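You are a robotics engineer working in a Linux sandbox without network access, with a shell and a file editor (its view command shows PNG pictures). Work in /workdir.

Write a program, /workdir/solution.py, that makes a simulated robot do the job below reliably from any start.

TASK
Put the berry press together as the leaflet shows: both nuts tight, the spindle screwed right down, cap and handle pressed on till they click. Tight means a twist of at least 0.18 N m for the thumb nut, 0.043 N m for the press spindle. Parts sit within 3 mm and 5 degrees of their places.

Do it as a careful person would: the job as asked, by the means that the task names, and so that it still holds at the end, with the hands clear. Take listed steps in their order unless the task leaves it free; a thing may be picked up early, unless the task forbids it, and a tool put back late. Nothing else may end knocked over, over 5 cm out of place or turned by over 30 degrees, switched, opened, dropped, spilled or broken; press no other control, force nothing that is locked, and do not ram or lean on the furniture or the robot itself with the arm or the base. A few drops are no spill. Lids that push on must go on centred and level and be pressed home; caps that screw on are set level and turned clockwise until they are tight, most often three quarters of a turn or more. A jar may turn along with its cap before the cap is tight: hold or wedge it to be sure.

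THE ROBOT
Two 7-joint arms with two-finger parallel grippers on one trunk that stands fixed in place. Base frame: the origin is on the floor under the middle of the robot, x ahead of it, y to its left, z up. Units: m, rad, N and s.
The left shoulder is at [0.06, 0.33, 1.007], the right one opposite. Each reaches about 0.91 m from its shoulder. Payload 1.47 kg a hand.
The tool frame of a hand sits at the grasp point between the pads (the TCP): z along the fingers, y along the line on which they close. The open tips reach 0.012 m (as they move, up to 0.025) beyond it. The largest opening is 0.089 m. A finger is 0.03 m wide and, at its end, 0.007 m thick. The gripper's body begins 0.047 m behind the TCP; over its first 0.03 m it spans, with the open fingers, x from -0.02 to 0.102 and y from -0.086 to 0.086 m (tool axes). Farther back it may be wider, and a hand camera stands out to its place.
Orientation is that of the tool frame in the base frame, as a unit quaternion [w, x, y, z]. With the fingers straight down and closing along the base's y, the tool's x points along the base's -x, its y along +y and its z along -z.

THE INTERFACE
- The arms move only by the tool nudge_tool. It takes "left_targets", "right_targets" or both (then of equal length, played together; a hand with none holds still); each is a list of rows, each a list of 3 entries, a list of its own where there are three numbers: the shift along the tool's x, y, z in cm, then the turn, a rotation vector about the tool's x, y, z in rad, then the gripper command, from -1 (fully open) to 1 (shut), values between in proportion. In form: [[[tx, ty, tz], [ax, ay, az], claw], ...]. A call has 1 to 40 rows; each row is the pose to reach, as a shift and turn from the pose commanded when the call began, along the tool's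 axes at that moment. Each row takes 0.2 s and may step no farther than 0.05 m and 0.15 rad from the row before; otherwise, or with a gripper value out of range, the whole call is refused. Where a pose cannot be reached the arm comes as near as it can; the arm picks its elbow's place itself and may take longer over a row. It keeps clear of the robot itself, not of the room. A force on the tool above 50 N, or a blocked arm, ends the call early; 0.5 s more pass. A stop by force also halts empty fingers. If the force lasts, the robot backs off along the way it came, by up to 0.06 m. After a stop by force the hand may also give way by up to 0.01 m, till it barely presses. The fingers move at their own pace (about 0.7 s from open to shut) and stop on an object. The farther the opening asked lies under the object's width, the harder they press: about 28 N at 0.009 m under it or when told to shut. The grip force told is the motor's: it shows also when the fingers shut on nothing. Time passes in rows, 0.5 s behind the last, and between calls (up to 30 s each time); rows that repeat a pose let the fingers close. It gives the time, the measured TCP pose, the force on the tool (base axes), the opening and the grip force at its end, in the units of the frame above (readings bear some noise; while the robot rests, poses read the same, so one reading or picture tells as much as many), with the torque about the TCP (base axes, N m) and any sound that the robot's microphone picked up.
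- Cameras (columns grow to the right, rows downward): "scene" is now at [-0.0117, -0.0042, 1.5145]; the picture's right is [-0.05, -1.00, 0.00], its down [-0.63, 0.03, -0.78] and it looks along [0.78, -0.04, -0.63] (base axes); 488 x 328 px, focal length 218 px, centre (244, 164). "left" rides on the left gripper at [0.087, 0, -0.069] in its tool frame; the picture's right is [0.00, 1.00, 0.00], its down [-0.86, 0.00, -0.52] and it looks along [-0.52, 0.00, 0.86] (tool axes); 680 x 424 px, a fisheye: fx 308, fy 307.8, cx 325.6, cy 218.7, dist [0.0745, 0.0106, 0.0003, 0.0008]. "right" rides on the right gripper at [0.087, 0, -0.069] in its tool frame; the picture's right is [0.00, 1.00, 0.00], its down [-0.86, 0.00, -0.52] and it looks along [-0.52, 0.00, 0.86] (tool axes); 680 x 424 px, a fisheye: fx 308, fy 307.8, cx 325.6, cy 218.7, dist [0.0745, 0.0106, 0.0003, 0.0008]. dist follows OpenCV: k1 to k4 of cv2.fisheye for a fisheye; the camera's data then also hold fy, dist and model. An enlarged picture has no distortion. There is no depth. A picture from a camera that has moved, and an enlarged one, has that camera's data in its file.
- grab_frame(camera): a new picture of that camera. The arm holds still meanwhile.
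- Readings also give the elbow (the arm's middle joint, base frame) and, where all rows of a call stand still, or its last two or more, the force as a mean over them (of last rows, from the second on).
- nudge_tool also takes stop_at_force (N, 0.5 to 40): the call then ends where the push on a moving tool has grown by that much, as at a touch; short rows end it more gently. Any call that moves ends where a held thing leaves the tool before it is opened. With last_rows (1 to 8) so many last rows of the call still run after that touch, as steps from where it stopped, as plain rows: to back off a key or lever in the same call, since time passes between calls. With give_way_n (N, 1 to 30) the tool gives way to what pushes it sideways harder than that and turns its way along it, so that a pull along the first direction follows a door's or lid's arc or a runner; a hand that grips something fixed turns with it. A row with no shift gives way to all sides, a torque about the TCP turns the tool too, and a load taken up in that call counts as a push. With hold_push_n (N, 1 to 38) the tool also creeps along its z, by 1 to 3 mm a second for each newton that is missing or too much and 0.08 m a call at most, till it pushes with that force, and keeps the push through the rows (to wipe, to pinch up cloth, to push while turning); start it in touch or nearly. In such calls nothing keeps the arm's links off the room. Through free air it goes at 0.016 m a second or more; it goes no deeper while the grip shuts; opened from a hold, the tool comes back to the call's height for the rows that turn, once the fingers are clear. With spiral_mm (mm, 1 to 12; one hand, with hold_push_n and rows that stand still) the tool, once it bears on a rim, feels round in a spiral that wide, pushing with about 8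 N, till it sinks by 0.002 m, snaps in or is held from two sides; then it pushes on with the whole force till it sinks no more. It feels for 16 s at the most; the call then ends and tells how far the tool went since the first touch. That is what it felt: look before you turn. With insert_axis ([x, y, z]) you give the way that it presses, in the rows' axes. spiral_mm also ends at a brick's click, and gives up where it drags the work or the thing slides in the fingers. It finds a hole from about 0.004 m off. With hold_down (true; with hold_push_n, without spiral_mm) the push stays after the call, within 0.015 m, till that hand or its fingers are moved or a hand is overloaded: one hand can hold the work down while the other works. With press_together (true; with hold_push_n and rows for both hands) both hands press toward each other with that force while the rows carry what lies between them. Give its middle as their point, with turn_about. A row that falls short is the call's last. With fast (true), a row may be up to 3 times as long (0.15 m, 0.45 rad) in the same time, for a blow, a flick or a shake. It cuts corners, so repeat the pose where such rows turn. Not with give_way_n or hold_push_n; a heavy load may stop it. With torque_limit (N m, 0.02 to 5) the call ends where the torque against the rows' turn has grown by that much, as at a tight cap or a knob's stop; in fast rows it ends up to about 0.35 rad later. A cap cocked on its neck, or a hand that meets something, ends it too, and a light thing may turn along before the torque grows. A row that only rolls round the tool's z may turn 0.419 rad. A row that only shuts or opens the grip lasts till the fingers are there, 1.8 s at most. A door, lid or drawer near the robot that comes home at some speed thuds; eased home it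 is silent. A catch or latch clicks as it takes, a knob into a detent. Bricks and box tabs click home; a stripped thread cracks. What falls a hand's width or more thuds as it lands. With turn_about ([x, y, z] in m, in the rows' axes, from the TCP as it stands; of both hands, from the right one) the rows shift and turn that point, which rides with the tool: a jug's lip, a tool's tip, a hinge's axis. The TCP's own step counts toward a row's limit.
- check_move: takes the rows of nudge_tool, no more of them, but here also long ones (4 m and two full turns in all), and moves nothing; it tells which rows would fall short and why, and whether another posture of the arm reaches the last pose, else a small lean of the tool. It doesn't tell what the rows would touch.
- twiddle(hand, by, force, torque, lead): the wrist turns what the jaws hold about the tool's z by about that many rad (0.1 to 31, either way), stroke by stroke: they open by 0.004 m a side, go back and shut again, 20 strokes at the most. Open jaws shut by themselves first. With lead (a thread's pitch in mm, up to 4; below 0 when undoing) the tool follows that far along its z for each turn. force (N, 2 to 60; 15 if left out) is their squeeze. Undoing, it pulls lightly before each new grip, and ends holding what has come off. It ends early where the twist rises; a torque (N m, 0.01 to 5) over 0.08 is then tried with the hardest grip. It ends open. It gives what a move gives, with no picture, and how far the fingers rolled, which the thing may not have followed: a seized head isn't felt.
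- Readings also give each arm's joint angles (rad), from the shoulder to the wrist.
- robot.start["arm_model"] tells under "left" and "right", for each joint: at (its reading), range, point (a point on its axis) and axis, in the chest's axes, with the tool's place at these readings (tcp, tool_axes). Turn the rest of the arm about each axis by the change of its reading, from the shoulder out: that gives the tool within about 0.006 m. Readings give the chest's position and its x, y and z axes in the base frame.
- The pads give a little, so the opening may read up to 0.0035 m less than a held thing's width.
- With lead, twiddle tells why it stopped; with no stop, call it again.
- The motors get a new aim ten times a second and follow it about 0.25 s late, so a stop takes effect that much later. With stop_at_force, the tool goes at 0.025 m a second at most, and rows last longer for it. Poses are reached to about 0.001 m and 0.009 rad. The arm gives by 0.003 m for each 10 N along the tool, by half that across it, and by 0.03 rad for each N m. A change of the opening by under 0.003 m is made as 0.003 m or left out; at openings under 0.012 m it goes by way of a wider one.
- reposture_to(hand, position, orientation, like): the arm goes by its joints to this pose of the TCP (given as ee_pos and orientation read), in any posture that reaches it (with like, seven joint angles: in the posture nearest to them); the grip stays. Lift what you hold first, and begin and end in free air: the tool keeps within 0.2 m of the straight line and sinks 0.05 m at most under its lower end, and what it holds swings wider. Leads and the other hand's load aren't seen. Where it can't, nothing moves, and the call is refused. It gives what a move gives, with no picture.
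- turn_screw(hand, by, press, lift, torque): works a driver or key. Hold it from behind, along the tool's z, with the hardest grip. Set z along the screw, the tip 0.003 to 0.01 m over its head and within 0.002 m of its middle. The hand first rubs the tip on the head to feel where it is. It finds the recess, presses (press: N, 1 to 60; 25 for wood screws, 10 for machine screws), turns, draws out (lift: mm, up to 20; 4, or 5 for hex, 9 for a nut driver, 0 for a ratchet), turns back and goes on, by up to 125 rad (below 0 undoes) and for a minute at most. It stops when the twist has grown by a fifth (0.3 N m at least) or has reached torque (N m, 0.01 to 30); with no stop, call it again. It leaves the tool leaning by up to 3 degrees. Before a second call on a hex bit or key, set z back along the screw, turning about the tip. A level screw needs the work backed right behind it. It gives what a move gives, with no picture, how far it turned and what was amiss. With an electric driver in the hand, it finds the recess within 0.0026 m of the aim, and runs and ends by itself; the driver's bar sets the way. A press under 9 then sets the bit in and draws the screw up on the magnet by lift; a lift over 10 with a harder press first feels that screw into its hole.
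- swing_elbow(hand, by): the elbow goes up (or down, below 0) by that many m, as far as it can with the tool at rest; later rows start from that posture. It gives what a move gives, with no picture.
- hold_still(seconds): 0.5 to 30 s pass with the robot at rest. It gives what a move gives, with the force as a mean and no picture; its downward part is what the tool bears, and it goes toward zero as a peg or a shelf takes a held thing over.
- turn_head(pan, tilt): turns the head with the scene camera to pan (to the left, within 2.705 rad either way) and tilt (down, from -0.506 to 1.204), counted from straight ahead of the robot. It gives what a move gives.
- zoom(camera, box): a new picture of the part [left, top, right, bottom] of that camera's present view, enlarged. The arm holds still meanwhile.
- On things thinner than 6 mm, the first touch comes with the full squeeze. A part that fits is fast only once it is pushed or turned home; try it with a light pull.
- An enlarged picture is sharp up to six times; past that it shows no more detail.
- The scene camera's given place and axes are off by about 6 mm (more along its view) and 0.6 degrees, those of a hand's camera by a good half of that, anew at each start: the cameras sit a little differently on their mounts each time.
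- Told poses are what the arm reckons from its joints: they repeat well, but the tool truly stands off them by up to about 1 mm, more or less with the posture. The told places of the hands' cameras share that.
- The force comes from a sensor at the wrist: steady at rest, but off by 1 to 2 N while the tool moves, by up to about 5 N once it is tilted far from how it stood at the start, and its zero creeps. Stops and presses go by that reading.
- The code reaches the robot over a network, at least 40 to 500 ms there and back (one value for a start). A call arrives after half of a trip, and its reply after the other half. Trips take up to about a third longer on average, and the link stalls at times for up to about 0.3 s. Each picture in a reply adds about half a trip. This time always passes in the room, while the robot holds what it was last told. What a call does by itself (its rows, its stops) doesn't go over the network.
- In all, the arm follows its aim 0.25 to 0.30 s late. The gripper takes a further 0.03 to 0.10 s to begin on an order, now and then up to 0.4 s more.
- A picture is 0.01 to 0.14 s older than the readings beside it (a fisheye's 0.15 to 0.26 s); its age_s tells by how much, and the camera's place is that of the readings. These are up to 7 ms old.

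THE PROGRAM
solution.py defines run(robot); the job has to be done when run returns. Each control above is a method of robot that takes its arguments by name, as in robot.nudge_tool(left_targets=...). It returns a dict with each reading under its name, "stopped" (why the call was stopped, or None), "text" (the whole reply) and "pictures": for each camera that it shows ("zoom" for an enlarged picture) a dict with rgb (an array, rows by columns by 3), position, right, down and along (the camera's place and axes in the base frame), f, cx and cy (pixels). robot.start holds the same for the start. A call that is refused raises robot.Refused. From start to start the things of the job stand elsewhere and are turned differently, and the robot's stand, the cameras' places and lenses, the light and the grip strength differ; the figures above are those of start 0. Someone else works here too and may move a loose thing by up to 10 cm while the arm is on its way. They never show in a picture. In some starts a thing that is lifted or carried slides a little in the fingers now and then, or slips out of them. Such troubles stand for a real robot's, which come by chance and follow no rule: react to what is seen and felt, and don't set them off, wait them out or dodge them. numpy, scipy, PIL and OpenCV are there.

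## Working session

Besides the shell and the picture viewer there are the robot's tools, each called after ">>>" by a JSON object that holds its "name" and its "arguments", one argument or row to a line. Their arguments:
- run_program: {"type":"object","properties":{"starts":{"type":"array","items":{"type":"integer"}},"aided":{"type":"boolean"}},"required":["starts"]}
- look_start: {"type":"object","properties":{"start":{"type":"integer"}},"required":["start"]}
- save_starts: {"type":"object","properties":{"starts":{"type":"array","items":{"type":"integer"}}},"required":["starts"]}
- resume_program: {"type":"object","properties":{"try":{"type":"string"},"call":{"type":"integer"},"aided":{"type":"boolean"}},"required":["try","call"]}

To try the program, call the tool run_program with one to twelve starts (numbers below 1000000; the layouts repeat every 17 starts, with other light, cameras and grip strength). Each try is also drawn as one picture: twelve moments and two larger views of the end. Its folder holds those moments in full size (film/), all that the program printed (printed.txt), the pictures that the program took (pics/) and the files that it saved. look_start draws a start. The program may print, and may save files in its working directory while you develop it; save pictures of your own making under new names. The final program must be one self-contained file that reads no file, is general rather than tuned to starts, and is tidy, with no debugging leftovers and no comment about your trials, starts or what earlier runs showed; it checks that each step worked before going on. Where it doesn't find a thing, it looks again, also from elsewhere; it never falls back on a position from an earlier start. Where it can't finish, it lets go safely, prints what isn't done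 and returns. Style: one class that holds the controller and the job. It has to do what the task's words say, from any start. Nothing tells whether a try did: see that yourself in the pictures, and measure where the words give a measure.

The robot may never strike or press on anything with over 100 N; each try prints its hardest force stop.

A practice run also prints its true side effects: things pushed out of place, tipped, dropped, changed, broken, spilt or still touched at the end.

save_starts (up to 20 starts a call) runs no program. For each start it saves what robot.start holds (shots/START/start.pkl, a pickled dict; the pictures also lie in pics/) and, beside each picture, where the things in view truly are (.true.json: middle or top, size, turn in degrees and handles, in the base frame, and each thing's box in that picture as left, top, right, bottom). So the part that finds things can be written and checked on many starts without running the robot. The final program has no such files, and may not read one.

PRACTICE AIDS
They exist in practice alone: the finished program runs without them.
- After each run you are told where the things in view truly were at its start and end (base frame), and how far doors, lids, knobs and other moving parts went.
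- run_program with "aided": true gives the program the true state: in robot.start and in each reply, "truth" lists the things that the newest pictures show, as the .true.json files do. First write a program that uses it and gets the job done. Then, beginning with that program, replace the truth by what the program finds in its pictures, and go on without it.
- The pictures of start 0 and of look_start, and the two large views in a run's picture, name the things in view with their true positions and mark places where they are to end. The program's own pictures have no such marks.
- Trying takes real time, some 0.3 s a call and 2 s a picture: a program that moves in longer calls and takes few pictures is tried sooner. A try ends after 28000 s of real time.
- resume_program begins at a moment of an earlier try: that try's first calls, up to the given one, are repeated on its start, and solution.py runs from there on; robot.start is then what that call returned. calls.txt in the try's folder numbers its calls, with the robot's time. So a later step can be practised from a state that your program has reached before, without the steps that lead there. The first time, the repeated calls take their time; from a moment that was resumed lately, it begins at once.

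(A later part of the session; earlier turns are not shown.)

>>> {"name": "run_program", "arguments": {
  "starts": [18,19,20,21,23,27,29,30,32]
}}

```text
start 18: the program ran to its end; ended at 22 s after 11 calls; force stops 0; side effects: none; picture: runs/018_start18/film.png
truly, at the start (base frame, m): press pan middle [0.606, -0.024, 0.851], turned -82.0 degrees; spout sieve middle [0.783, -0.235, 0.76], turned 136.0 degrees; oak stave middle [0.638, 0.322, 0.793], turned -72.0 degrees; oak stave middle [0.654, 0.272, 0.793], turned -72.0 degrees; oak stave middle [0.67, 0.223, 0.793], turned -72.0 degrees; oak stave middle [0.685, 0.173, 0.793], turned -72.0 degrees; oak stave middle [0.695, 0.34, 0.793], turned -72.0 degrees; oak stave middle [0.711, 0.291, 0.793], turned -72.0 degrees; oak stave middle [0.727, 0.241, 0.793], turned -72.0 degrees; oak stave middle [0.743, 0.192, 0.793], turned -72.0 degrees; basket hoop middle [0.508, 0.205, 0.754], turned -85.0 degrees; press ram middle [0.53, 0.469, 0.791], turned -126.0 degrees; press yoke middle [0.685, -0.3, 0.753], turned -90.0 degrees; thrust cap middle [0.431, -0.325, 0.746], turned 106.0 degrees; thumb nut middle [0.521, -0.414, 0.748], turned 98.0 degrees; thumb nut middle [0.561, -0.335, 0.748], turned -101.0 degrees
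truly, at the end (base frame, m): press pan middle [0.606, -0.024, 0.851], turned -82.0 degrees; spout sieve middle [0.783, -0.235, 0.76], turned 136.0 degrees; oak stave middle [0.638, 0.322, 0.793], turned -72.0 degrees; oak stave middle [0.654, 0.272, 0.793], turned -72.0 degrees; oak stave middle [0.67, 0.223, 0.793], turned -72.0 degrees; oak stave middle [0.685, 0.173, 0.793], turned -72.0 degrees; oak stave middle [0.695, 0.34, 0.793], turned -72.0 degrees; oak stave middle [0.711, 0.291, 0.793], turned -72.0 degrees; oak stave middle [0.727, 0.241, 0.793], turned -72.0 degrees; oak stave middle [0.743, 0.192, 0.793], turned -72.0 degrees; basket hoop middle [0.508, 0.205, 0.754], turned -85.0 degrees; press ram middle [0.53, 0.469, 0.791], turned -126.0 degrees; press yoke middle [0.685, -0.3, 0.753], turned -90.0 degrees; thrust cap middle [0.431, -0.325, 0.746], turned 106.0 degrees; thumb nut middle [0.521, -0.414, 0.748], turned 98.0 degrees; thumb nut middle [0.561, -0.335, 0.748], turned -101.0 degrees
21 things

start 19: the program ran to its end; ended at 25 s after 11 calls; force stops 0; side effects: none; picture: runs/018_start19/film.png
truly, at the start (base frame, m): press pan middle [0.637, 0.037, 0.851], turned -86.0 degrees; spout sieve middle [0.392, 0.125, 0.76], turned 73.0 degrees; oak stave middle [0.668, 0.414, 0.793], turned -101.0 degrees; oak stave middle [0.659, 0.363, 0.793], turned -101.0 degrees; oak stave middle [0.649, 0.312, 0.793], turned -101.0 degrees; oak stave middle [0.64, 0.261, 0.793], turned -101.0 degrees; oak stave middle [0.727, 0.403, 0.793], turned -101.0 degrees; oak stave middle [0.718, 0.352, 0.793], turned -101.0 degrees; oak stave middle [0.708, 0.301, 0.793], turned -101.0 degrees; oak stave middle [0.699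, 0.25, 0.793], turned -101.0 degrees; basket hoop middle [0.457, 0.261, 0.754], turned -172.0 degrees; press ram middle [0.432, 0.403, 0.791], turned 0.0 degrees; press yoke middle [0.725, -0.221, 0.753], turned -96.0 degrees; thrust cap middle [0.495, -0.23, 0.746], turned -134.0 degrees; thumb nut middle [0.656, -0.287, 0.748], turned -54.0 degrees; thumb nut middle [0.599, -0.341, 0.748], turned -164.0 degrees
truly, at the end (base frame, m): press pan middle [0.637, 0.037, 0.851], turned -86.0 degrees; spout sieve middle [0.392, 0.125, 0.76], turned 73.0 degrees; oak stave middle [0.668, 0.414, 0.793], turned -101.0 degrees; oak stave middle [0.659, 0.363, 0.793], turned -101.0 degrees; oak stave middle [0.649, 0.312, 0.793], turned -101.0 degrees; oak stave middle [0.64, 0.261, 0.793], turned -101.0 degrees; oak stave middle [0.727, 0.403, 0.793], turned -101.0 degrees; oak stave middle [0.718, 0.352, 0.793], turned -101.0 degrees; oak stave middle [0.708, 0.301, 0.793], turned -101.0 degrees; oak stave middle [0.699, 0.25, 0.793], turned -101.0 degrees; basket hoop middle [0.457, 0.261, 0.754], turned -172.0 degrees; press ram middle [0.432, 0.403, 0.791], turned 0.0 degrees; press yoke middle [0.725, -0.221, 0.753], turned -96.0 degrees; thrust cap middle [0.495, -0.23, 0.746], turned -134.0 degrees; thumb nut middle [0.656, -0.287, 0.748], turned -54.0 degrees; thumb nut middle [0.599, -0.341, 0.748], turned -164.0 degrees
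21 things

start 20: the program ran to its end; ended at 26 s after 11 calls; force stops 0; side effects: none; picture: runs/018_start20/film.png
truly, at the start (base frame, m): press pan middle [0.569, 0.091, 0.851], turned -98.0 degrees; spout sieve middle [0.722, 0.126, 0.76], turned 44.0 degrees; oak stave middle [0.632, 0.427, 0.793], turned -92.0 degrees; oak stave middle [0.63, 0.375, 0.793], turned -92.0 degrees; oak stave middle [0.628, 0.323, 0.793], turned -92.0 degrees; oak stave middle [0.626, 0.271, 0.793], turned -92.0 degrees; oak stave middle [0.692, 0.425, 0.793], turned -92.0 degrees; oak stave middle [0.69, 0.373, 0.793], turned -92.0 degrees; oak stave middle [0.688, 0.321, 0.793], turned -92.0 degrees; oak stave middle [0.686, 0.269, 0.793], turned -92.0 degrees; basket hoop middle [0.452, 0.333, 0.754], turned 8.0 degrees; press ram middle [0.517, 0.517, 0.791], turned -104.0 degrees; press yoke middle [0.745, -0.287, 0.753], turned -69.0 degrees; thrust cap middle [0.396, -0.03, 0.746], turned -15.0 degrees; thumb nut middle [0.594, -0.198, 0.748], turned -91.0 degrees; thumb nut middle [0.625, -0.299, 0.748], turned -148.0 degrees
truly, at the end (base frame, m): press pan middle [0.569, 0.091, 0.851], turned -98.0 degrees; spout sieve middle [0.722, 0.126, 0.76], turned 44.0 degrees; oak stave middle [0.632, 0.427, 0.793], turned -92.0 degrees; oak stave middle [0.63, 0.375, 0.793], turned -92.0 degrees; oak stave middle [0.628, 0.323, 0.793], turned -92.0 degrees; oak stave middle [0.626, 0.271, 0.793], turned -92.0 degrees; oak stave middle [0.692, 0.425, 0.793], turned -92.0 degrees; oak stave middle [0.69, 0.373, 0.793], turned -92.0 degrees; oak stave middle [0.688, 0.321, 0.793], turned -92.0 degrees; oak stave middle [0.686, 0.269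, 0.793], turned -92.0 degrees; basket hoop middle [0.452, 0.333, 0.754], turned 8.0 degrees; press ram middle [0.517, 0.517, 0.791], turned -104.0 degrees; press yoke middle [0.745, -0.287, 0.753], turned -69.0 degrees; thrust cap middle [0.396, -0.03, 0.746], turned -15.0 degrees; thumb nut middle [0.594, -0.198, 0.748], turned -91.0 degrees; thumb nut middle [0.625, -0.299, 0.748], turned -148.0 degrees
21 things

start 21: the program ran to its end; ended at 22 s after 11 calls; force stops 0; side effects: none; picture: runs/018_start21/film.png
truly, at the start (base frame, m): press pan middle [0.58, 0.037, 0.851], turned -2.0 degrees; spout sieve middle [0.8, -0.37, 0.76], turned 168.0 degrees; oak stave middle [0.634, 0.417, 0.793], turned -75.0 degrees; oak stave middle [0.647, 0.367, 0.793], turned -75.0 degrees; oak stave middle [0.661, 0.317, 0.793], turned -75.0 degrees; oak stave middle [0.674, 0.266, 0.793], turned -75.0 degrees; oak stave middle [0.692, 0.433, 0.793], turned -75.0 degrees; oak stave middle [0.705, 0.382, 0.793], turned -75.0 degrees; oak stave middle [0.719, 0.332, 0.793], turned -75.0 degrees; oak stave middle [0.732, 0.282, 0.793], turned -75.0 degrees; basket hoop middle [0.496, 0.296, 0.754], turned 74.0 degrees; press ram middle [0.505, 0.482, 0.791], turned 15.0 degrees; press yoke middle [0.878, -0.299, 0.753], turned -12.0 degrees; thrust cap middle [0.446, -0.181, 0.746], turned -73.0 degrees; thumb nut middle [0.741, -0.211, 0.748], turned 126.0 degrees; thumb nut middle [0.655, -0.278, 0.748], turned 172.0 degrees
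truly, at the end (base frame, m): press pan middle [0.58, 0.037, 0.851], turned -2.0 degrees; spout sieve middle [0.8, -0.37, 0.76], turned 168.0 degrees; oak stave middle [0.634, 0.417, 0.793], turned -75.0 degrees; oak stave middle [0.647, 0.367, 0.793], turned -75.0 degrees; oak stave middle [0.661, 0.317, 0.793], turned -75.0 degrees; oak stave middle [0.674, 0.266, 0.793], turned -75.0 degrees; oak stave middle [0.692, 0.433, 0.793], turned -75.0 degrees; oak stave middle [0.705, 0.382, 0.793], turned -75.0 degrees; oak stave middle [0.719, 0.332, 0.793], turned -75.0 degrees; oak stave middle [0.732, 0.282, 0.793], turned -75.0 degrees; basket hoop middle [0.496, 0.296, 0.754], turned 74.0 degrees; press ram middle [0.505, 0.482, 0.791], turned 15.0 degrees; press yoke middle [0.878, -0.299, 0.753], turned -12.0 degrees; thrust cap middle [0.446, -0.181, 0.746], turned -73.0 degrees; thumb nut middle [0.741, -0.211, 0.748], turned 126.0 degrees; thumb nut middle [0.655, -0.278, 0.748], turned 172.0 degrees
21 things

start 23: the program ran to its end; ended at 23 s after 11 calls; force stops 0; side effects: none; picture: runs/018_start23/film.png
truly, at the start (base frame, m): press pan middle [0.547, -0.034, 0.851], turned 2.0 degrees; spout sieve middle [0.751, -0.307, 0.76], turned 178.0 degrees; oak stave middle [0.603, 0.342, 0.793], turned -76.0 degrees; oak stave middle [0.616, 0.291, 0.793], turned -76.0 degrees; oak stave middle [0.628, 0.241, 0.793], turned -76.0 degrees; oak stave middle [0.64, 0.19, 0.793], turned -76.0 degrees; oak stave middle [0.661, 0.356, 0.793], turned -76.0 degrees; oak stave middle [0.674, 0.305, 0.793], turned -76.0 degrees; oak stave middle [0.686, 0.255, 0.793], turned -76.0 degrees; oak stave middle [0.699, 0.204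, 0.793], turned -76.0 degrees; basket hoop middle [0.464, 0.163, 0.754], turned -176.0 degrees; press ram middle [0.47, 0.421, 0.791], turned -39.0 degrees; press yoke middle [0.718, -0.381, 0.753], turned 7.0 degrees; thrust cap middle [0.439, -0.299, 0.746], turned 32.0 degrees; thumb nut middle [0.667, -0.276, 0.748], turned -83.0 degrees; thumb nut middle [0.414, -0.39, 0.748], turned 140.0 degrees
truly, at the end (base frame, m): press pan middle [0.547, -0.034, 0.851], turned 2.0 degrees; spout sieve middle [0.751, -0.307, 0.76], turned 178.0 degrees; oak stave middle [0.603, 0.342, 0.793], turned -76.0 degrees; oak stave middle [0.616, 0.291, 0.793], turned -76.0 degrees; oak stave middle [0.628, 0.241, 0.793], turned -76.0 degrees; oak stave middle [0.64, 0.19, 0.793], turned -76.0 degrees; oak stave middle [0.661, 0.356, 0.793], turned -76.0 degrees; oak stave middle [0.674, 0.305, 0.793], turned -76.0 degrees; oak stave middle [0.686, 0.255, 0.793], turned -76.0 degrees; oak stave middle [0.699, 0.204, 0.793], turned -76.0 degrees; basket hoop middle [0.464, 0.163, 0.754], turned -176.0 degrees; press ram middle [0.47, 0.421, 0.791], turned -39.0 degrees; press yoke middle [0.718, -0.381, 0.753], turned 7.0 degrees; thrust cap middle [0.439, -0.299, 0.746], turned 32.0 degrees; thumb nut middle [0.667, -0.276, 0.748], turned -83.0 degrees; thumb nut middle [0.414, -0.39, 0.748], turned 140.0 degrees
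21 things

start 27: the program ran to its end; ended at 22 s after 11 calls; force stops 0; side effects: none; picture: runs/018_start27/film.png
truly, at the start (base frame, m): press pan middle [0.625, 0.09, 0.851], turned -3.0 degrees; spout sieve middle [0.664, -0.363, 0.76], turned -104.0 degrees; oak stave middle [0.584, 0.443, 0.793], turned -103.0 degrees; oak stave middle [0.572, 0.393, 0.793], turned -103.0 degrees; oak stave middle [0.56, 0.342, 0.793], turned -103.0 degrees; oak stave middle [0.548, 0.291, 0.793], turned -103.0 degrees; oak stave middle [0.642, 0.429, 0.793], turned -103.0 degrees; oak stave middle [0.63, 0.379, 0.793], turned -103.0 degrees; oak stave middle [0.618, 0.328, 0.793], turned -103.0 degrees; oak stave middle [0.606, 0.278, 0.793], turned -103.0 degrees; basket hoop middle [0.419, 0.128, 0.754], turned -89.0 degrees; press ram middle [0.433, 0.316, 0.791], turned -47.0 degrees; press yoke middle [0.832, -0.25, 0.753], turned 11.0 degrees; thrust cap middle [0.458, -0.157, 0.746], turned -57.0 degrees; thumb nut middle [0.621, -0.215, 0.748], turned -48.0 degrees; thumb nut middle [0.57, -0.374, 0.748], turned -170.0 degrees
truly, at the end (base frame, m): press pan middle [0.625, 0.09, 0.851], turned -3.0 degrees; spout sieve middle [0.664, -0.363, 0.76], turned -104.0 degrees; oak stave middle [0.584, 0.443, 0.793], turned -103.0 degrees; oak stave middle [0.572, 0.393, 0.793], turned -103.0 degrees; oak stave middle [0.56, 0.342, 0.793], turned -103.0 degrees; oak stave middle [0.548, 0.291, 0.793], turned -103.0 degrees; oak stave middle [0.642, 0.429, 0.793], turned -103.0 degrees; oak stave middle [0.63, 0.379, 0.793], turned -103.0 degrees; oak stave middle [0.618, 0.328, 0.793], turned -103.0 degrees; oak stave middle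 [0.606, 0.278, 0.793], turned -103.0 degrees; basket hoop middle [0.419, 0.128, 0.754], turned -89.0 degrees; press ram middle [0.433, 0.316, 0.791], turned -47.0 degrees; press yoke middle [0.832, -0.25, 0.753], turned 11.0 degrees; thrust cap middle [0.458, -0.157, 0.746], turned -57.0 degrees; thumb nut middle [0.621, -0.215, 0.748], turned -48.0 degrees; thumb nut middle [0.57, -0.374, 0.748], turned -170.0 degrees
19 things

start 29: the program ran to its end; ended at 22 s after 11 calls; force stops 0; side effects: none; picture: runs/018_start29/film.png
truly, at the start (base frame, m): press pan middle [0.691, -0.044, 0.851], turned -92.0 degrees; spout sieve middle [0.494, -0.381, 0.76], turned 32.0 degrees; oak stave middle [0.737, 0.343, 0.793], turned -116.0 degrees; oak stave middle [0.714, 0.297, 0.793], turned -116.0 degrees; oak stave middle [0.691, 0.25, 0.793], turned -116.0 degrees; oak stave middle [0.668, 0.203, 0.793], turned -116.0 degrees; oak stave middle [0.79, 0.317, 0.793], turned -116.0 degrees; oak stave middle [0.768, 0.27, 0.793], turned -116.0 degrees; oak stave middle [0.745, 0.224, 0.793], turned -116.0 degrees; oak stave middle [0.722, 0.177, 0.793], turned -116.0 degrees; basket hoop middle [0.494, 0.207, 0.754], turned 159.0 degrees; press ram middle [0.679, 0.489, 0.791], turned 78.0 degrees; press yoke middle [0.709, -0.424, 0.753], turned -91.0 degrees; thrust cap middle [0.486, -0.262, 0.746], turned 152.0 degrees; thumb nut middle [0.572, -0.266, 0.748], turned 153.0 degrees; thumb nut middle [0.573, -0.337, 0.748], turned 121.0 degrees
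truly, at the end (base frame, m): press pan middle [0.691, -0.044, 0.851], turned -92.0 degrees; spout sieve middle [0.494, -0.381, 0.76], turned 32.0 degrees; oak stave middle [0.737, 0.343, 0.793], turned -116.0 degrees; oak stave middle [0.714, 0.297, 0.793], turned -116.0 degrees; oak stave middle [0.691, 0.25, 0.793], turned -116.0 degrees; oak stave middle [0.668, 0.203, 0.793], turned -116.0 degrees; oak stave middle [0.79, 0.317, 0.793], turned -116.0 degrees; oak stave middle [0.768, 0.27, 0.793], turned -116.0 degrees; oak stave middle [0.745, 0.224, 0.793], turned -116.0 degrees; oak stave middle [0.722, 0.177, 0.793], turned -116.0 degrees; basket hoop middle [0.494, 0.207, 0.754], turned 159.0 degrees; press ram middle [0.679, 0.489, 0.791], turned 78.0 degrees; press yoke middle [0.709, -0.424, 0.753], turned -91.0 degrees; thrust cap middle [0.486, -0.262, 0.746], turned 152.0 degrees; thumb nut middle [0.572, -0.266, 0.748], turned 153.0 degrees; thumb nut middle [0.573, -0.337, 0.748], turned 121.0 degrees
20 things

start 30: the program ran to its end; ended at 22 s after 11 calls; force stops 0; side effects: none; picture: runs/018_start30/film.png
truly, at the start (base frame, m): press pan middle [0.684, 0.038, 0.851], turned -83.0 degrees; spout sieve middle [0.558, -0.437, 0.76], turned -35.0 degrees; oak stave middle [0.689, 0.4, 0.793], turned -98.0 degrees; oak stave middle [0.681, 0.349, 0.793], turned -98.0 degrees; oak stave middle [0.674, 0.297, 0.793], turned -98.0 degrees; oak stave middle [0.666, 0.246, 0.793], turned -98.0 degrees; oak stave middle [0.748, 0.391, 0.793], turned -98.0 degrees; oak stave middle [0.741, 0.34, 0.793], turned -98.0 degrees; oak stave middle [0.733, 0.288, 0.793], turned -98.0 degrees; oak stave middle [0.726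, 0.237, 0.793], turned -98.0 degrees; basket hoop middle [0.482, 0.239, 0.754], turned -91.0 degrees; press ram middle [0.54, 0.413, 0.791], turned -1.0 degrees; press yoke middle [0.744, -0.323, 0.753], turned -97.0 degrees; thrust cap middle [0.436, -0.275, 0.746], turned -82.0 degrees; thumb nut middle [0.544, -0.326, 0.748], turned -152.0 degrees; thumb nut middle [0.614, -0.334, 0.748], turned 101.0 degrees
truly, at the end (base frame, m): press pan middle [0.684, 0.038, 0.851], turned -83.0 degrees; spout sieve middle [0.558, -0.437, 0.76], turned -35.0 degrees; oak stave middle [0.689, 0.4, 0.793], turned -98.0 degrees; oak stave middle [0.681, 0.349, 0.793], turned -98.0 degrees; oak stave middle [0.674, 0.297, 0.793], turned -98.0 degrees; oak stave middle [0.666, 0.246, 0.793], turned -98.0 degrees; oak stave middle [0.748, 0.391, 0.793], turned -98.0 degrees; oak stave middle [0.741, 0.34, 0.793], turned -98.0 degrees; oak stave middle [0.733, 0.288, 0.793], turned -98.0 degrees; oak stave middle [0.726, 0.237, 0.793], turned -98.0 degrees; basket hoop middle [0.482, 0.239, 0.754], turned -91.0 degrees; press ram middle [0.54, 0.413, 0.791], turned -1.0 degrees; press yoke middle [0.744, -0.323, 0.753], turned -97.0 degrees; thrust cap middle [0.436, -0.275, 0.746], turned -82.0 degrees; thumb nut middle [0.544, -0.326, 0.748], turned -152.0 degrees; thumb nut middle [0.614, -0.334, 0.748], turned 101.0 degrees
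21 things

start 32: the program ran to its end; ended at 22 s after 11 calls; force stops 0; side effects: none; picture: runs/018_start32/film.png
truly, at the start (base frame, m): press pan middle [0.578, -0.006, 0.851], turned 91.0 degrees; spout sieve middle [0.382, 0.081, 0.76], turned 161.0 degrees; oak stave middle [0.685, 0.354, 0.793], turned -113.0 degrees; oak stave middle [0.664, 0.306, 0.793], turned -113.0 degrees; oak stave middle [0.643, 0.259, 0.793], turned -113.0 degrees; oak stave middle [0.623, 0.211, 0.793], turned -113.0 degrees; oak stave middle [0.74, 0.33, 0.793], turned -113.0 degrees; oak stave middle [0.719, 0.282, 0.793], turned -113.0 degrees; oak stave middle [0.698, 0.235, 0.793], turned -113.0 degrees; oak stave middle [0.678, 0.187, 0.793], turned -113.0 degrees; basket hoop middle [0.482, 0.206, 0.754], turned -93.0 degrees; press ram middle [0.443, 0.363, 0.791], turned 118.0 degrees; press yoke middle [0.696, -0.359, 0.753], turned 81.0 degrees; thrust cap middle [0.47, -0.202, 0.746], turned -133.0 degrees; thumb nut middle [0.581, -0.324, 0.748], turned -117.0 degrees; thumb nut middle [0.606, -0.393, 0.748], turned 139.0 degrees
truly, at the end (base frame, m): press pan middle [0.578, -0.006, 0.851], turned 91.0 degrees; spout sieve middle [0.382, 0.081, 0.76], turned 161.0 degrees; oak stave middle [0.685, 0.354, 0.793], turned -113.0 degrees; oak stave middle [0.664, 0.306, 0.793], turned -113.0 degrees; oak stave middle [0.643, 0.259, 0.793], turned -113.0 degrees; oak stave middle [0.623, 0.211, 0.793], turned -113.0 degrees; oak stave middle [0.74, 0.33, 0.793], turned -113.0 degrees; oak stave middle [0.719, 0.282, 0.793], turned -113.0 degrees; oak stave middle [0.698, 0.235, 0.793], turned -113.0 degrees; oak stave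 middle [0.678, 0.187, 0.793], turned -113.0 degrees; basket hoop middle [0.482, 0.206, 0.754], turned -93.0 degrees; press ram middle [0.443, 0.363, 0.791], turned 118.0 degrees; press yoke middle [0.696, -0.359, 0.753], turned 81.0 degrees; thrust cap middle [0.47, -0.202, 0.746], turned -133.0 degrees; thumb nut middle [0.581, -0.324, 0.748], turned -117.0 degrees; thumb nut middle [0.606, -0.393, 0.748], turned 139.0 degrees
21 things
```

```bash
cd /workdir; ls; wc -l dev/*.py tools/*.py; cat dev/p1_geom.py dev/p2_parts.py
```

```text
dev
pics
runs
shots
solution.py
start0
tools
v
    61 dev/base0.py
    10 dev/e1.py
    34 dev/e10.py
    32 dev/e2.py
    32 dev/e3.py
    37 dev/e4.py
    21 dev/e5.py
    17 dev/e6.py
     3 dev/e7.py
    42 dev/e8.py
    25 dev/e9.py
    66 dev/harness.py
   262 dev/p1_geom.py
   172 dev/p2_parts.py
   171 dev/p3_find.py
   110 dev/p4_hand.py
   269 dev/p5_robot.py
   337 dev/p6_job.py
     9 tools/build.py
    20 tools/cal16.py
    39 tools/cal2.py
    37 tools/col.py
    16 tools/det.py
    32 tools/dims.py
    13 tools/kin0.py
    21 tools/lv.py
    11 tools/mont.py
    36 tools/off.py
    18 tools/panm.py
     9 tools/t1.py
    16 tools/t2.py
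     9 tools/t3.py
    14 tools/t4.py
    33 tools/util.py
  2034 total
import functools
import itertools

import cv2
import numpy as np
from scipy import ndimage, spatial
from scipy.spatial.transform import Rotation

MM = 0.001
UP = np.array([0.0, 0.0, 1.0])
EYE = np.eye(4)


# ---------------------------------------------------------------- poses

def pose(shift=(0, 0, 0), turn=(0, 0, 0)):
    """A 4 x 4 pose from a shift and a rotation vector."""
    T = np.eye(4)
    T[:3, :3] = cv2.Rodrigues(np.array(turn, float))[0]
    T[:3, 3] = shift
    return T


def flat(x=0.0, y=0.0, z=0.0, yaw=0.0):
    return pose((x, y, z), (0, 0, yaw))


def inv(T):
    out = np.eye(4)
    out[:3, :3] = T[:3, :3].T
    out[:3, 3] = -T[:3, :3].T @ T[:3, 3]
    return out


def apply(T, points):
    return np.asarray(points, float) @ T[:3, :3].T + T[:3, 3]


def moved(T, shift=(0, 0, 0), turn=(0, 0, 0)):
    """T shifted, and turned about its own origin, along the outer axes."""
    out = pose(turn=turn) @ T
    out[:3, 3] = T[:3, 3] + shift
    return out


def turn_of(T):
    return Rotation.from_matrix(T[:3, :3]).as_rotvec()


def yaw_of(T):
    return float(np.arctan2(T[1, 0] - T[0, 1], T[0, 0] + T[1, 1]))


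def norm(v):
    return float(np.linalg.norm(v))


def unit(v):
    v = np.asarray(v, float)
    return v / np.maximum(np.linalg.norm(v, axis=-1, keepdims=True), 1e-12)


def heading(angle):
    return np.array([np.cos(angle), np.sin(angle), 0.0])


def wrap(angle, period=2 * np.pi):
    return (angle + period / 2) % period - period / 2


def swing(a, b):
    """The least rotation vector that takes direction a to direction b."""
    axis = np.cross(a, b)
    return unit(axis) * np.arctan2(norm(axis), np.dot(a, b))


# ---------------------------------------------------------------- shapes
# A model is a list of solids (for hiding and clearance) and of edge samples (for fitting).
# Their sizes are given in mm. An edge sample is a point, its tangent, and the direction
# toward the darker side where that is known.

def at(x=0.0, y=0.0, z=0.0, degrees=0.0):
    return flat(x * MM, y * MM, z * MM, np.radians(degrees))


def slab(half_x, half_y, z0, z1, place=EYE, paint=None):
    return dict(T=place @ at(z=(z0 + z1) / 2), half=np.array([half_x, half_y, (z1 - z0) / 2]) * MM, paint=paint)


def tube(radius, z0, z1, bore=0.0, place=EYE, paint=None):
    return dict(slab(radius, radius, z0, z1, place, paint), radius=radius * MM, bore=bore * MM)


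def samples(points, tangents, dark, place):
    R = place[:3, :3].T
    return np.hstack([apply(place, points * MM), unit(tangents) @ R, dark @ R])


def ring(radius, z, place=EYE, dark=0, count=40, arc=(0, 360)):
    """A circle; dark is 1 where it is darker outside and -1 where it is darker inside."""
    a = np.radians(arc[0] + (arc[1] - arc[0]) * (np.arange(count) + 0.5) / count)
    out = np.c_[np.cos(a), np.sin(a), 0 * a]
    return samples(out * radius + UP * z, np.cross(UP, out), out * dark, place)


def line(a, b, place=EYE, dark=(0, 0, 0), count=8):
    a, b = np.array(a, float), np.array(b, float)
    share = (np.arange(count)[:, None] + 1.0) / (count + 1)
    return samples(a + share * (b - a), np.tile(b - a, (count, 1)), np.tile(dark, (count, 1)), place)


def limb(radius, z0, z1, place=EYE, dark=0, count=6):
    """The two sides of a cylinder, which shift with the viewpoint: axis point, axis, radius, dark."""
    axis = line((0, 0, z0), (0, 0, z1), place, count=count)[:, :6]
    return np.vstack([np.c_[axis, np.full(count, side * radius * MM), np.full(count, dark)] for side in (1, -1)])


def box_edges(half_x, half_y, z0, z1, place=EYE, count=8):
    corners = [(half_x, half_y), (-half_x, half_y), (-half_x, -half_y), (half_x, -half_y)]
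    edges = []
    for a, b in zip(corners, corners[1:] + corners[:1]):
        edges += [line((*a, z0), (*b, z0), place, count=count), line((*a, z1), (*b, z1), place, count=count),
                  line((*a, z0), (*a, z1), place, count=count)]
    return edges


def model(solids, edges, limbs=()):
    return dict(solids=list(solids), edges=np.vstack([np.zeros((0, 9)), *edges]),
                limbs=np.vstack([np.zeros((0, 8)), *limbs]))


def placed(solids, T):
    return [dict(solid, T=T @ solid["T"]) for solid in solids]


def span_in_circle(start, way, radius):
    a = np.maximum((way[:, :2] ** 2).sum(1), 1e-14)
    b = (start[:, :2] * way[:, :2]).sum(1)
    square = b * b - a * ((start[:, :2] ** 2).sum(1) - radius ** 2)
    root = np.sqrt(np.maximum(square, 0))
    return np.where(square > 0, (-b - root) / a, np.inf), np.where(square > 0, (-b + root) / a, -np.inf)


def hidden(points, eye, solids, shrink=0.25 * MM):
    """Which points the solids hide from the eye."""
    out = np.zeros(len(points), bool)
    for solid in solids:
        back = inv(solid["T"])
        start = apply(back, points)
        way = apply(back, eye) - start
        way[np.abs(way) < 1e-9] = 1e-9
        half = solid["half"] - shrink
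        low, high = (-half - start) / way, (half - start) / way
        enter = np.maximum(np.minimum(low, high).max(1), 0)
        leave = np.minimum(np.maximum(low, high).min(1), 1)
        through = enter < leave
        if "radius" in solid and through.any():
            a, b = span_in_circle(start, way, solid["radius"] - shrink)
            enter, leave = np.maximum(enter, a), np.minimum(leave, b)
            through = enter < leave
            if solid["bore"]:
                a, b = span_in_circle(start, way, solid["bore"] + shrink)
                through &= (a > enter) | (b < leave)
        out |= through
    return out


def distance(points, solids):
    """How far each point is from the nearest solid."""
    out = np.full(len(points), np.inf)
    for solid in solids:
        p = apply(inv(solid["T"]), points)
        d = np.abs(p) - solid["half"]
        if "radius" in solid:
            r = np.hypot(p[:, 0], p[:, 1])
            d = np.c_[np.maximum(r - solid["radius"], solid["bore"] - r if solid["bore"] else -1.0), d[:, 2]]
        out = np.minimum(out, np.linalg.norm(np.maximum(d, 0), axis=1) + np.minimum(d.max(1), 0))
    return out


# ---------------------------------------------------------------- fitting models to pictures
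# A view is a picture without distortion: rgb, its blurred copy, f, centre and the camera's pose T.

def project(view, points):
    """Pixels of points that are given in the camera's frame."""
    return points[..., :2] / np.maximum(points[..., 2:], 1e-3) * view["f"] + view["centre"]


def all_edges(shape, eye):
    """The edge samples of a model, with the cylinders' sides as the eye (in the model's frame) sees them."""
    centre, axis, radius, dark = np.split(shape["limbs"], [3, 6, 7], axis=1)
    toward = eye - centre
    toward -= axis * (toward * axis).sum(1, keepdims=True)
    sine = np.clip(np.abs(radius) / np.maximum(np.linalg.norm(toward, axis=1, keepdims=True), 1e-6), 0, 1)
    out = unit(toward) * sine + np.cross(axis, unit(toward)) * np.sign(radius) * np.sqrt(1 - sine ** 2)
    return np.vstack([shape["edges"], np.hstack([centre + out * np.abs(radius), axis, out * dark])])


def outline(shape, seen_as, view, covers=(), border=4):
    """The visible edge samples of a model at the pose seen_as; covers are solids in the camera's frame."""
    eye = inv(seen_as)[:3, 3]
    edges = all_edges(shape, eye)
    points = apply(seen_as, edges[:, :3])
    pixels = project(view, points)
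    along = project(view, points + 1e-4 * edges[:, 3:6] @ seen_as[:3, :3].T) - pixels
    normals = unit(along)[:, ::-1] * [1, -1]
    darker = ((project(view, points + 1e-4 * edges[:, 6:] @ seen_as[:3, :3].T) - pixels) * normals).sum(1)
    keep = (points[:, 2] > 0.02) & (pixels > border).all(1) & (pixels < np.array(view["rgb"].shape[1::-1]) - border).all(1)
    keep[keep] = ~hidden(edges[keep, :3], eye, shape["solids"]) & ~hidden(points[keep], np.zeros(3), covers, -0.6 * MM)
    normals[darker < 0] *= -1
    return dict(index=np.flatnonzero(keep), points=edges[keep, :3], pixels=pixels[keep], normals=normals[keep],
                signed=np.abs(darker[keep]) > 1e-6, scale=view["f"] / points[keep, 2])


def edge_strength(slope, signed):
    """0 to 1 from the colour's slope toward the normal; a signed edge has to get darker that way."""
    size = np.linalg.norm(slope, axis=-1) * np.where(signed, slope.sum(-1) < 0, 1)
    return size ** 2 / (size ** 2 + 30.0), size


def find_edges(view, seen, window):
    """For each sample, the offset along its normal to the best edge within window pixels, and its strength."""
    steps = np.arange(-np.ceil(window) - 2, np.ceil(window) + 2.1, 0.5, dtype=np.float32)
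    where = (seen["pixels"][:, None] + steps[None, :, None] * seen["normals"][:, None]).astype(np.float32)
    colours = cv2.remap(view["soft"], where[..., 0], where[..., 1], cv2.INTER_LINEAR, borderMode=cv2.BORDER_REPLICATE)
    strength, size = edge_strength((colours[:, 4:] - colours[:, :-4]) / 2, seen["signed"][:, None])
    steps = steps[3:-3]
    left, middle, right = size[:, :-2], size[:, 1:-1], size[:, 2:]
    score = np.sqrt(middle) * strength[:, 1:-1] * (middle >= left) * (middle > right) * np.exp(-(steps / window) ** 2)
    rows, best = np.arange(len(score)), score.argmax(1)
    left, middle, right = left[rows, best], middle[rows, best], right[rows, best]
    fine = 0.25 * (right - left) / np.maximum(2 * middle - left - right, 1e-6)
    return steps[best] + np.clip(fine, -0.25, 0.25), strength[rows, best + 1] * (score[rows, best] > 0)


def align(shape, views, seen_as, spread, reach=1.5 * MM, covers=None):
    """Fits the numbers x of seen_as(x, view), each about 0 +- its spread, so that the model lies on the edges.

    Gives x and the share of the visible outline that then lies on an edge."""
    spread = np.asarray(spread, float)
    x, support = np.zeros(len(spread)), 0.0
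    for share in (1, 1, 0.6, 0.4, 0.25, 0.15, 0.1, 0.1):
        normal, pull, hits, count = np.diag(spread ** -2), -x * spread ** -2, 0.0, 0
        for view in views:
            T = seen_as(x, view)
            seen = outline(shape, T, view, covers(view) if covers else ())
            if len(seen["index"]) < 4:
                continue
            scale = np.median(seen["scale"])
            tight = max(1.5, 0.3 * MM * scale)
            window = max(tight, min(reach * share * scale, 30))
            offset, strength = find_edges(view, seen, window)
            slopes = np.array([((project(view, apply(seen_as(x + step, view), seen["points"])) - seen["pixels"])
                                * seen["normals"]).sum(1) for step in np.eye(len(x)) * 1e-5]).T / 1e-5
            weight = strength / (1 + (offset / (0.5 * window)) ** 2) / window ** 2
            normal += slopes.T @ (slopes * weight[:, None])
            pull += slopes.T @ (offset * weight)
            hits += (strength * (np.abs(offset) < tight)).sum()
            count += len(offset)
        x = x + np.linalg.solve(normal, pull)
        support = hits / max(count, 20)
    return x, support


# ---------------------------------------------------------------- the parts
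# Each part stands on z = 0 of its own frame, the way up that it has in the finished press.

POST, SPOUT, SLOT = 100.7, 100.0, 54.8
FLOOR, SHOULDER, STUD = 72.5, 189.4, 221.4
SLOTS = [at(degrees=22.5 + 45 * k) @ at(SLOT, 0, 51.7) for k in range(8)]
RACK_SLOTS = [at(x, y, 5.6) for x in (-30.1, 30.1) for y in (-78.15, -26.05, 26.05, 78.15)]


def pan_model():
    solids = [tube(88.9, 50, 68.5, 84.8, paint="red"), tube(85, 40, 54, paint="red"), tube(64, 54, 70, paint="red"),
              tube(15.9, 38, 58.4, 12.8, at(0, -SPOUT), paint="red")]
    edges = [ring(88.9, 68.5, arc=(-78, 258), count=90), ring(84.8, 68.5, arc=(-78, 258), dark=-1, count=90),
             ring(15.9, 58.4, at(0, -SPOUT), arc=(150, 390)), ring(12.8, 58.4, at(0, -SPOUT), dark=-1)]
    limbs = []
    for k in range(8):
        edges += [line((5, side, FLOOR), (39, side, FLOOR), at(degrees=45 * k), dark=(0, -side, 0)) for side in (1, -1)]
        wall = at(degrees=22.5 + 45 * k)
        edges += [line((64.3, -24, FLOOR - 0.3), (64.3, 24, FLOOR - 0.3), wall, dark=(1, 0, 0)),
                  line((49.1, -16, FLOOR), (49.1, 16, FLOOR), wall, dark=(1, 0, 0))]
    for post in at(POST), at(-POST):
        solids += [tube(8, 70, SHOULDER, 0, post, paint="steel"), tube(4, SHOULDER, STUD, 0, post, paint="steel"),
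                   slab(13, 12, 48, 68, post, paint="red")]
        edges += [ring(8, SHOULDER, post, dark=1, count=24), ring(3, STUD, post, count=16)]
        limbs += [limb(3.9, 192, 220, post, count=10), limb(8, 80, 185, post, count=10)]
    solids += [slab(20, 8.5, 0, 40, at(degrees=45 + 90 * k) @ at(87)) for k in range(4)]
    return model(solids, edges, limbs)


def leaflet_model():
    board = pose(turn=(0, np.radians(30), 0))
    corners = [(0, -212, 0), (0, 212, 0), (0, 212, 302), (0, -212, 302)]
    return model([slab(2, 212, 0, 302, board @ at(2), paint="paper"), slab(95, 210, 0, 3, at(105))],
                 [line(corners[k - 1], corners[k], board, count=30) for k in range(4)])


def rack_model():
    return model([slab(50.2, 107.6, 0, 27, paint="walnut")], box_edges(50.2, 107.6, 0, 27, count=14))


def block_model():
    return model([slab(30, 30, 0, 34, paint="walnut")], box_edges(30, 30, 0, 34) + [ring(7.1, 34, dark=-1, count=24)])


def sieve_model():
    solids = [tube(11, 0, 12.7, paint="steel"), tube(3, 12.7, 28.4, paint="steel"), tube(8, 28.4, 38.9, paint="black"),
              tube(6, 38.9, 41, paint="black")]
    return model(solids, [ring(11, 0), ring(11, 12.7), ring(8, 28.4), ring(8, 38.9), ring(6, 41, count=24)],
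                 [limb(11, 0, 12.7), limb(3, 12.7, 28.4), limb(8, 28.4, 38.9, dark=-1)])


def stave_model():
    return model([slab(5, 17, 0, 95, paint="oak")], box_edges(5, 17, 0, 95))


def hoop_model():
    solids = [tube(68.5, 0, 14, 62.5, paint="steel"), tube(66.6, 14, 17, 50.8, paint="steel"),
              tube(55.5, 17, 23, 51.3, paint="steel"), tube(56.6, 23, 29, 52.6, paint="steel")]
    return model(solids, [ring(70.1, 0, count=50), ring(66.6, 17, count=80), ring(56.8, 29, count=80), ring(53, 29, count=80)])


def ram_model():
    return model([tube(47.9, 0, 16.5, paint="oak"), tube(16.2, 16.5, 99.5, paint="oak")],
                 [ring(47.9, 1.5, count=60), ring(47.9, 16.5, count=60), ring(16.2, 16.5), ring(16.2, 99.2), ring(14.8, 101)],
                 [limb(47.9, 2, 16.5, count=4), limb(16.2, 16.5, 99, count=16)])


def cap_model():
    return model([tube(19.55, 0, 11.75, paint="brass")], [ring(19.55, 0), ring(19.55, 11.75)], [limb(19.55, 0, 11.75)])


def yoke_model():
    solids = [slab(32, 11.8, 0, 18.6, at(side * 52), paint="red") for side in (1, -1)] + [tube(20, 0, 24.4, paint="red")]
    edges = [ring(20, 24.4), ring(20, 0), ring(6.4, 26, dark=-1, count=30)]
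    for end in at(degrees=0), at(degrees=180):
        solids += [tube(13.8, 0, 19.5, 0, end @ at(100.5), paint="red")]
        edges += [ring(13.8, z, end @ at(100.5), arc=(-115, 115), count=24) for z in (0, 19.5)]
        edges += [ring(4.55, 19.5, end @ at(100.5), dark=-1, count=24)]
        edges += [line((20, y, z), (88, y, z), end, count=14) for y in (11.8, -11.8) for z in (0, 18.6)]
    return model(solids, edges)


def nut_model():
    a = np.radians(np.arange(0, 360, 6))
    rim = np.c_[np.cos(a), np.sin(a), 0 * a] * (14.25 + 0.71 * np.cos(6 * a))[:, None]
    along = np.roll(rim, -1, 0) - np.roll(rim, 1, 0)
    edges = [samples(rim + UP * z, along, -unit(rim), EYE) for z in (6, 16.2)]
    return model([tube(13.6, 6, 16.2, paint="black"), tube(8.8, 0, 6, paint="black")],
                 edges + [ring(4.1, 17, count=16), ring(8.8, 0, count=16)], [limb(14.4, 6, 16.2, dark=-1, count=4)])


def spindle_model():
    solids = [tube(5.5, 0, 48.1, paint="steel"), tube(12.5, 48.1, 62.1, paint="steel"), tube(4.8, 62.1, 72.1, paint="steel")]
    return model(solids, [ring(12.5, 48.1), ring(12.5, 62.1), ring(3.8, 72.1, count=16), ring(4.5, 0, count=16)],
                 [limb(5.6, 2, 46, count=20), limb(12.5, 48.1, 62.1), limb(4.8, 62.1, 71)])


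def handle_model():
    solids = [tube(12, 0, 14.6, paint="black"), tube(9.1, 14.6, 17.5, paint="black")]
    edges, limbs = [ring(12, 0, dark=-1), ring(12, 14.6), ring(9.1, 17.5, count=24)], [limb(12, 0, 14.6, dark=-1)]
    for end in at(degrees=0), at(degrees=180):
        bar, knob = end @ pose((0, 0, 9.5 * MM), (0, np.pi / 2, 0)), end @ at(55)
        solids += [tube(4.2, 12, 47, 0, bar, paint="steel"), tube(8.9, 5.8, 13.5, 0, knob, paint="black"),
                   tube(5, 1, 18, 0, knob, paint="black")]
        edges += [ring(8.9, z, knob, dark=-1, count=24) for z in (5.8, 13.5)]
        limbs += [limb(4.2, 13, 46, bar, count=10), limb(8.9, 5.8, 13.5, knob, dark=-1, count=3)]
    return model(solids, edges, limbs)


def joined(*members):
    """One model from pairs of a model and its place."""
    def shifted(rows, T, directions):
        return np.hstack([apply(T, rows[:, :3]), *(rows[:, k:k + 3] @ T[:3, :3].T for k in directions),
                          rows[:, directions[-1] + 3:]])

    return model([solid for shape, T in members for solid in placed(shape["solids"], T)],
                 [shifted(shape["edges"], T, (3, 6)) for shape, T in members],
                 [shifted(shape["limbs"], T, (3,)) for shape, T in members])


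MODELS = dict(pan=pan_model(), leaflet=leaflet_model(), rack=rack_model(), block=block_model(), sieve=sieve_model(),
              stave=stave_model(), hoop=hoop_model(), ram=ram_model(), cap=cap_model(), yoke=yoke_model(),
              nut=nut_model(), spindle=spindle_model(), handle=handle_model())
MODELS["bowl"] = model(MODELS["pan"]["solids"][:3], [ring(88.9, 68.5, count=90), ring(84.8, 68.5, dark=-1, count=90)])
MODELS["spout"] = model([tube(15.9, 38, 58.4, 0, at(0, -SPOUT - 3), paint="red")], [])
MODELS["full rack"] = joined((MODELS["rack"], EYE), *((MODELS["stave"], slot) for slot in RACK_SLOTS))


def tipped(about_y, about_z=0.0):
    return pose(turn=(0, np.radians(about_y), 0)) @ at(degrees=about_z)


# The ways in which a thing can lie on the table, the usual one first, each with the turn (degrees) after
# which it looks the same again; 0 where every turn does.
RESTS = {"rack": [(EYE, 180)], "full rack": [(EYE, 180)],
         "block": [(EYE, 90)],
         "sieve": [(EYE, 0), (tipped(90), 360)],
         "stave": [(tipped(90), 180), (tipped(90, 90), 180), (EYE, 180)],
         "hoop": [(EYE, 0), (tipped(180), 0)],
         "ram": [(EYE, 0), (tipped(110.5), 360)],
         "cap": [(EYE, 0)],
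         "yoke": [(EYE, 180)],
         "nut": [(EYE, 60)],
         "spindle": [(tipped(81.6), 360)],
         "handle": [(EYE, 180)]}


def kind_of(name):
    return name.rstrip(" 0123456789")


def turned(T, period, step=15):
    """The poses that look like T, for a thing that repeats after period degrees about its own z."""
    return np.array([T @ at(degrees=degrees) for degrees in range(0, 360, period or step)])


SYMMETRY = dict(sieve=0, stave=180, hoop=0, ram=0, cap=0, yoke=180, nut=60, spindle=0, handle=180)

# Where the fingers may take a part: the spot (they close along its y), its width there, how deep (mm beyond the
# TCP) the spot lies between the pads, and whether the part can be fitted with that grip.
HOLDS = dict(sieve=[(at(z=33.6), 16, 19, True), (at(z=6.5), 22, 18, False)],
             stave=[(at(z=87, degrees=90), 10, 15, True), (at(z=78), 34, 12, False)],
             hoop=[(at(0, 53.2, 26) @ pose(turn=(-0.18, 0, 0)), 5.6, 19, True)],
             ram=[(at(z=88), 32.6, 12, True), (at(z=45), 32.6, 12, False)],
             cap=[(at(z=6), 39.1, 19.3, True)],
             yoke=[(at(z=12), 40, 14.5, True), (at(42, 0, 10), 23.6, 16, False), (at(68, 0, 10), 23.6, 16, False)],
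             nut=[(at(z=11), 28, 17.5, True)],
             spindle=[(at(z=55), 25, 18, True), (at(z=30), 11.5, 18, False),
                      (at(z=36) @ pose(turn=(np.pi / 2, 0, 0)), 72.1, 12, False)],
             handle=[(at(z=8), 24, 18.5, True)])
```

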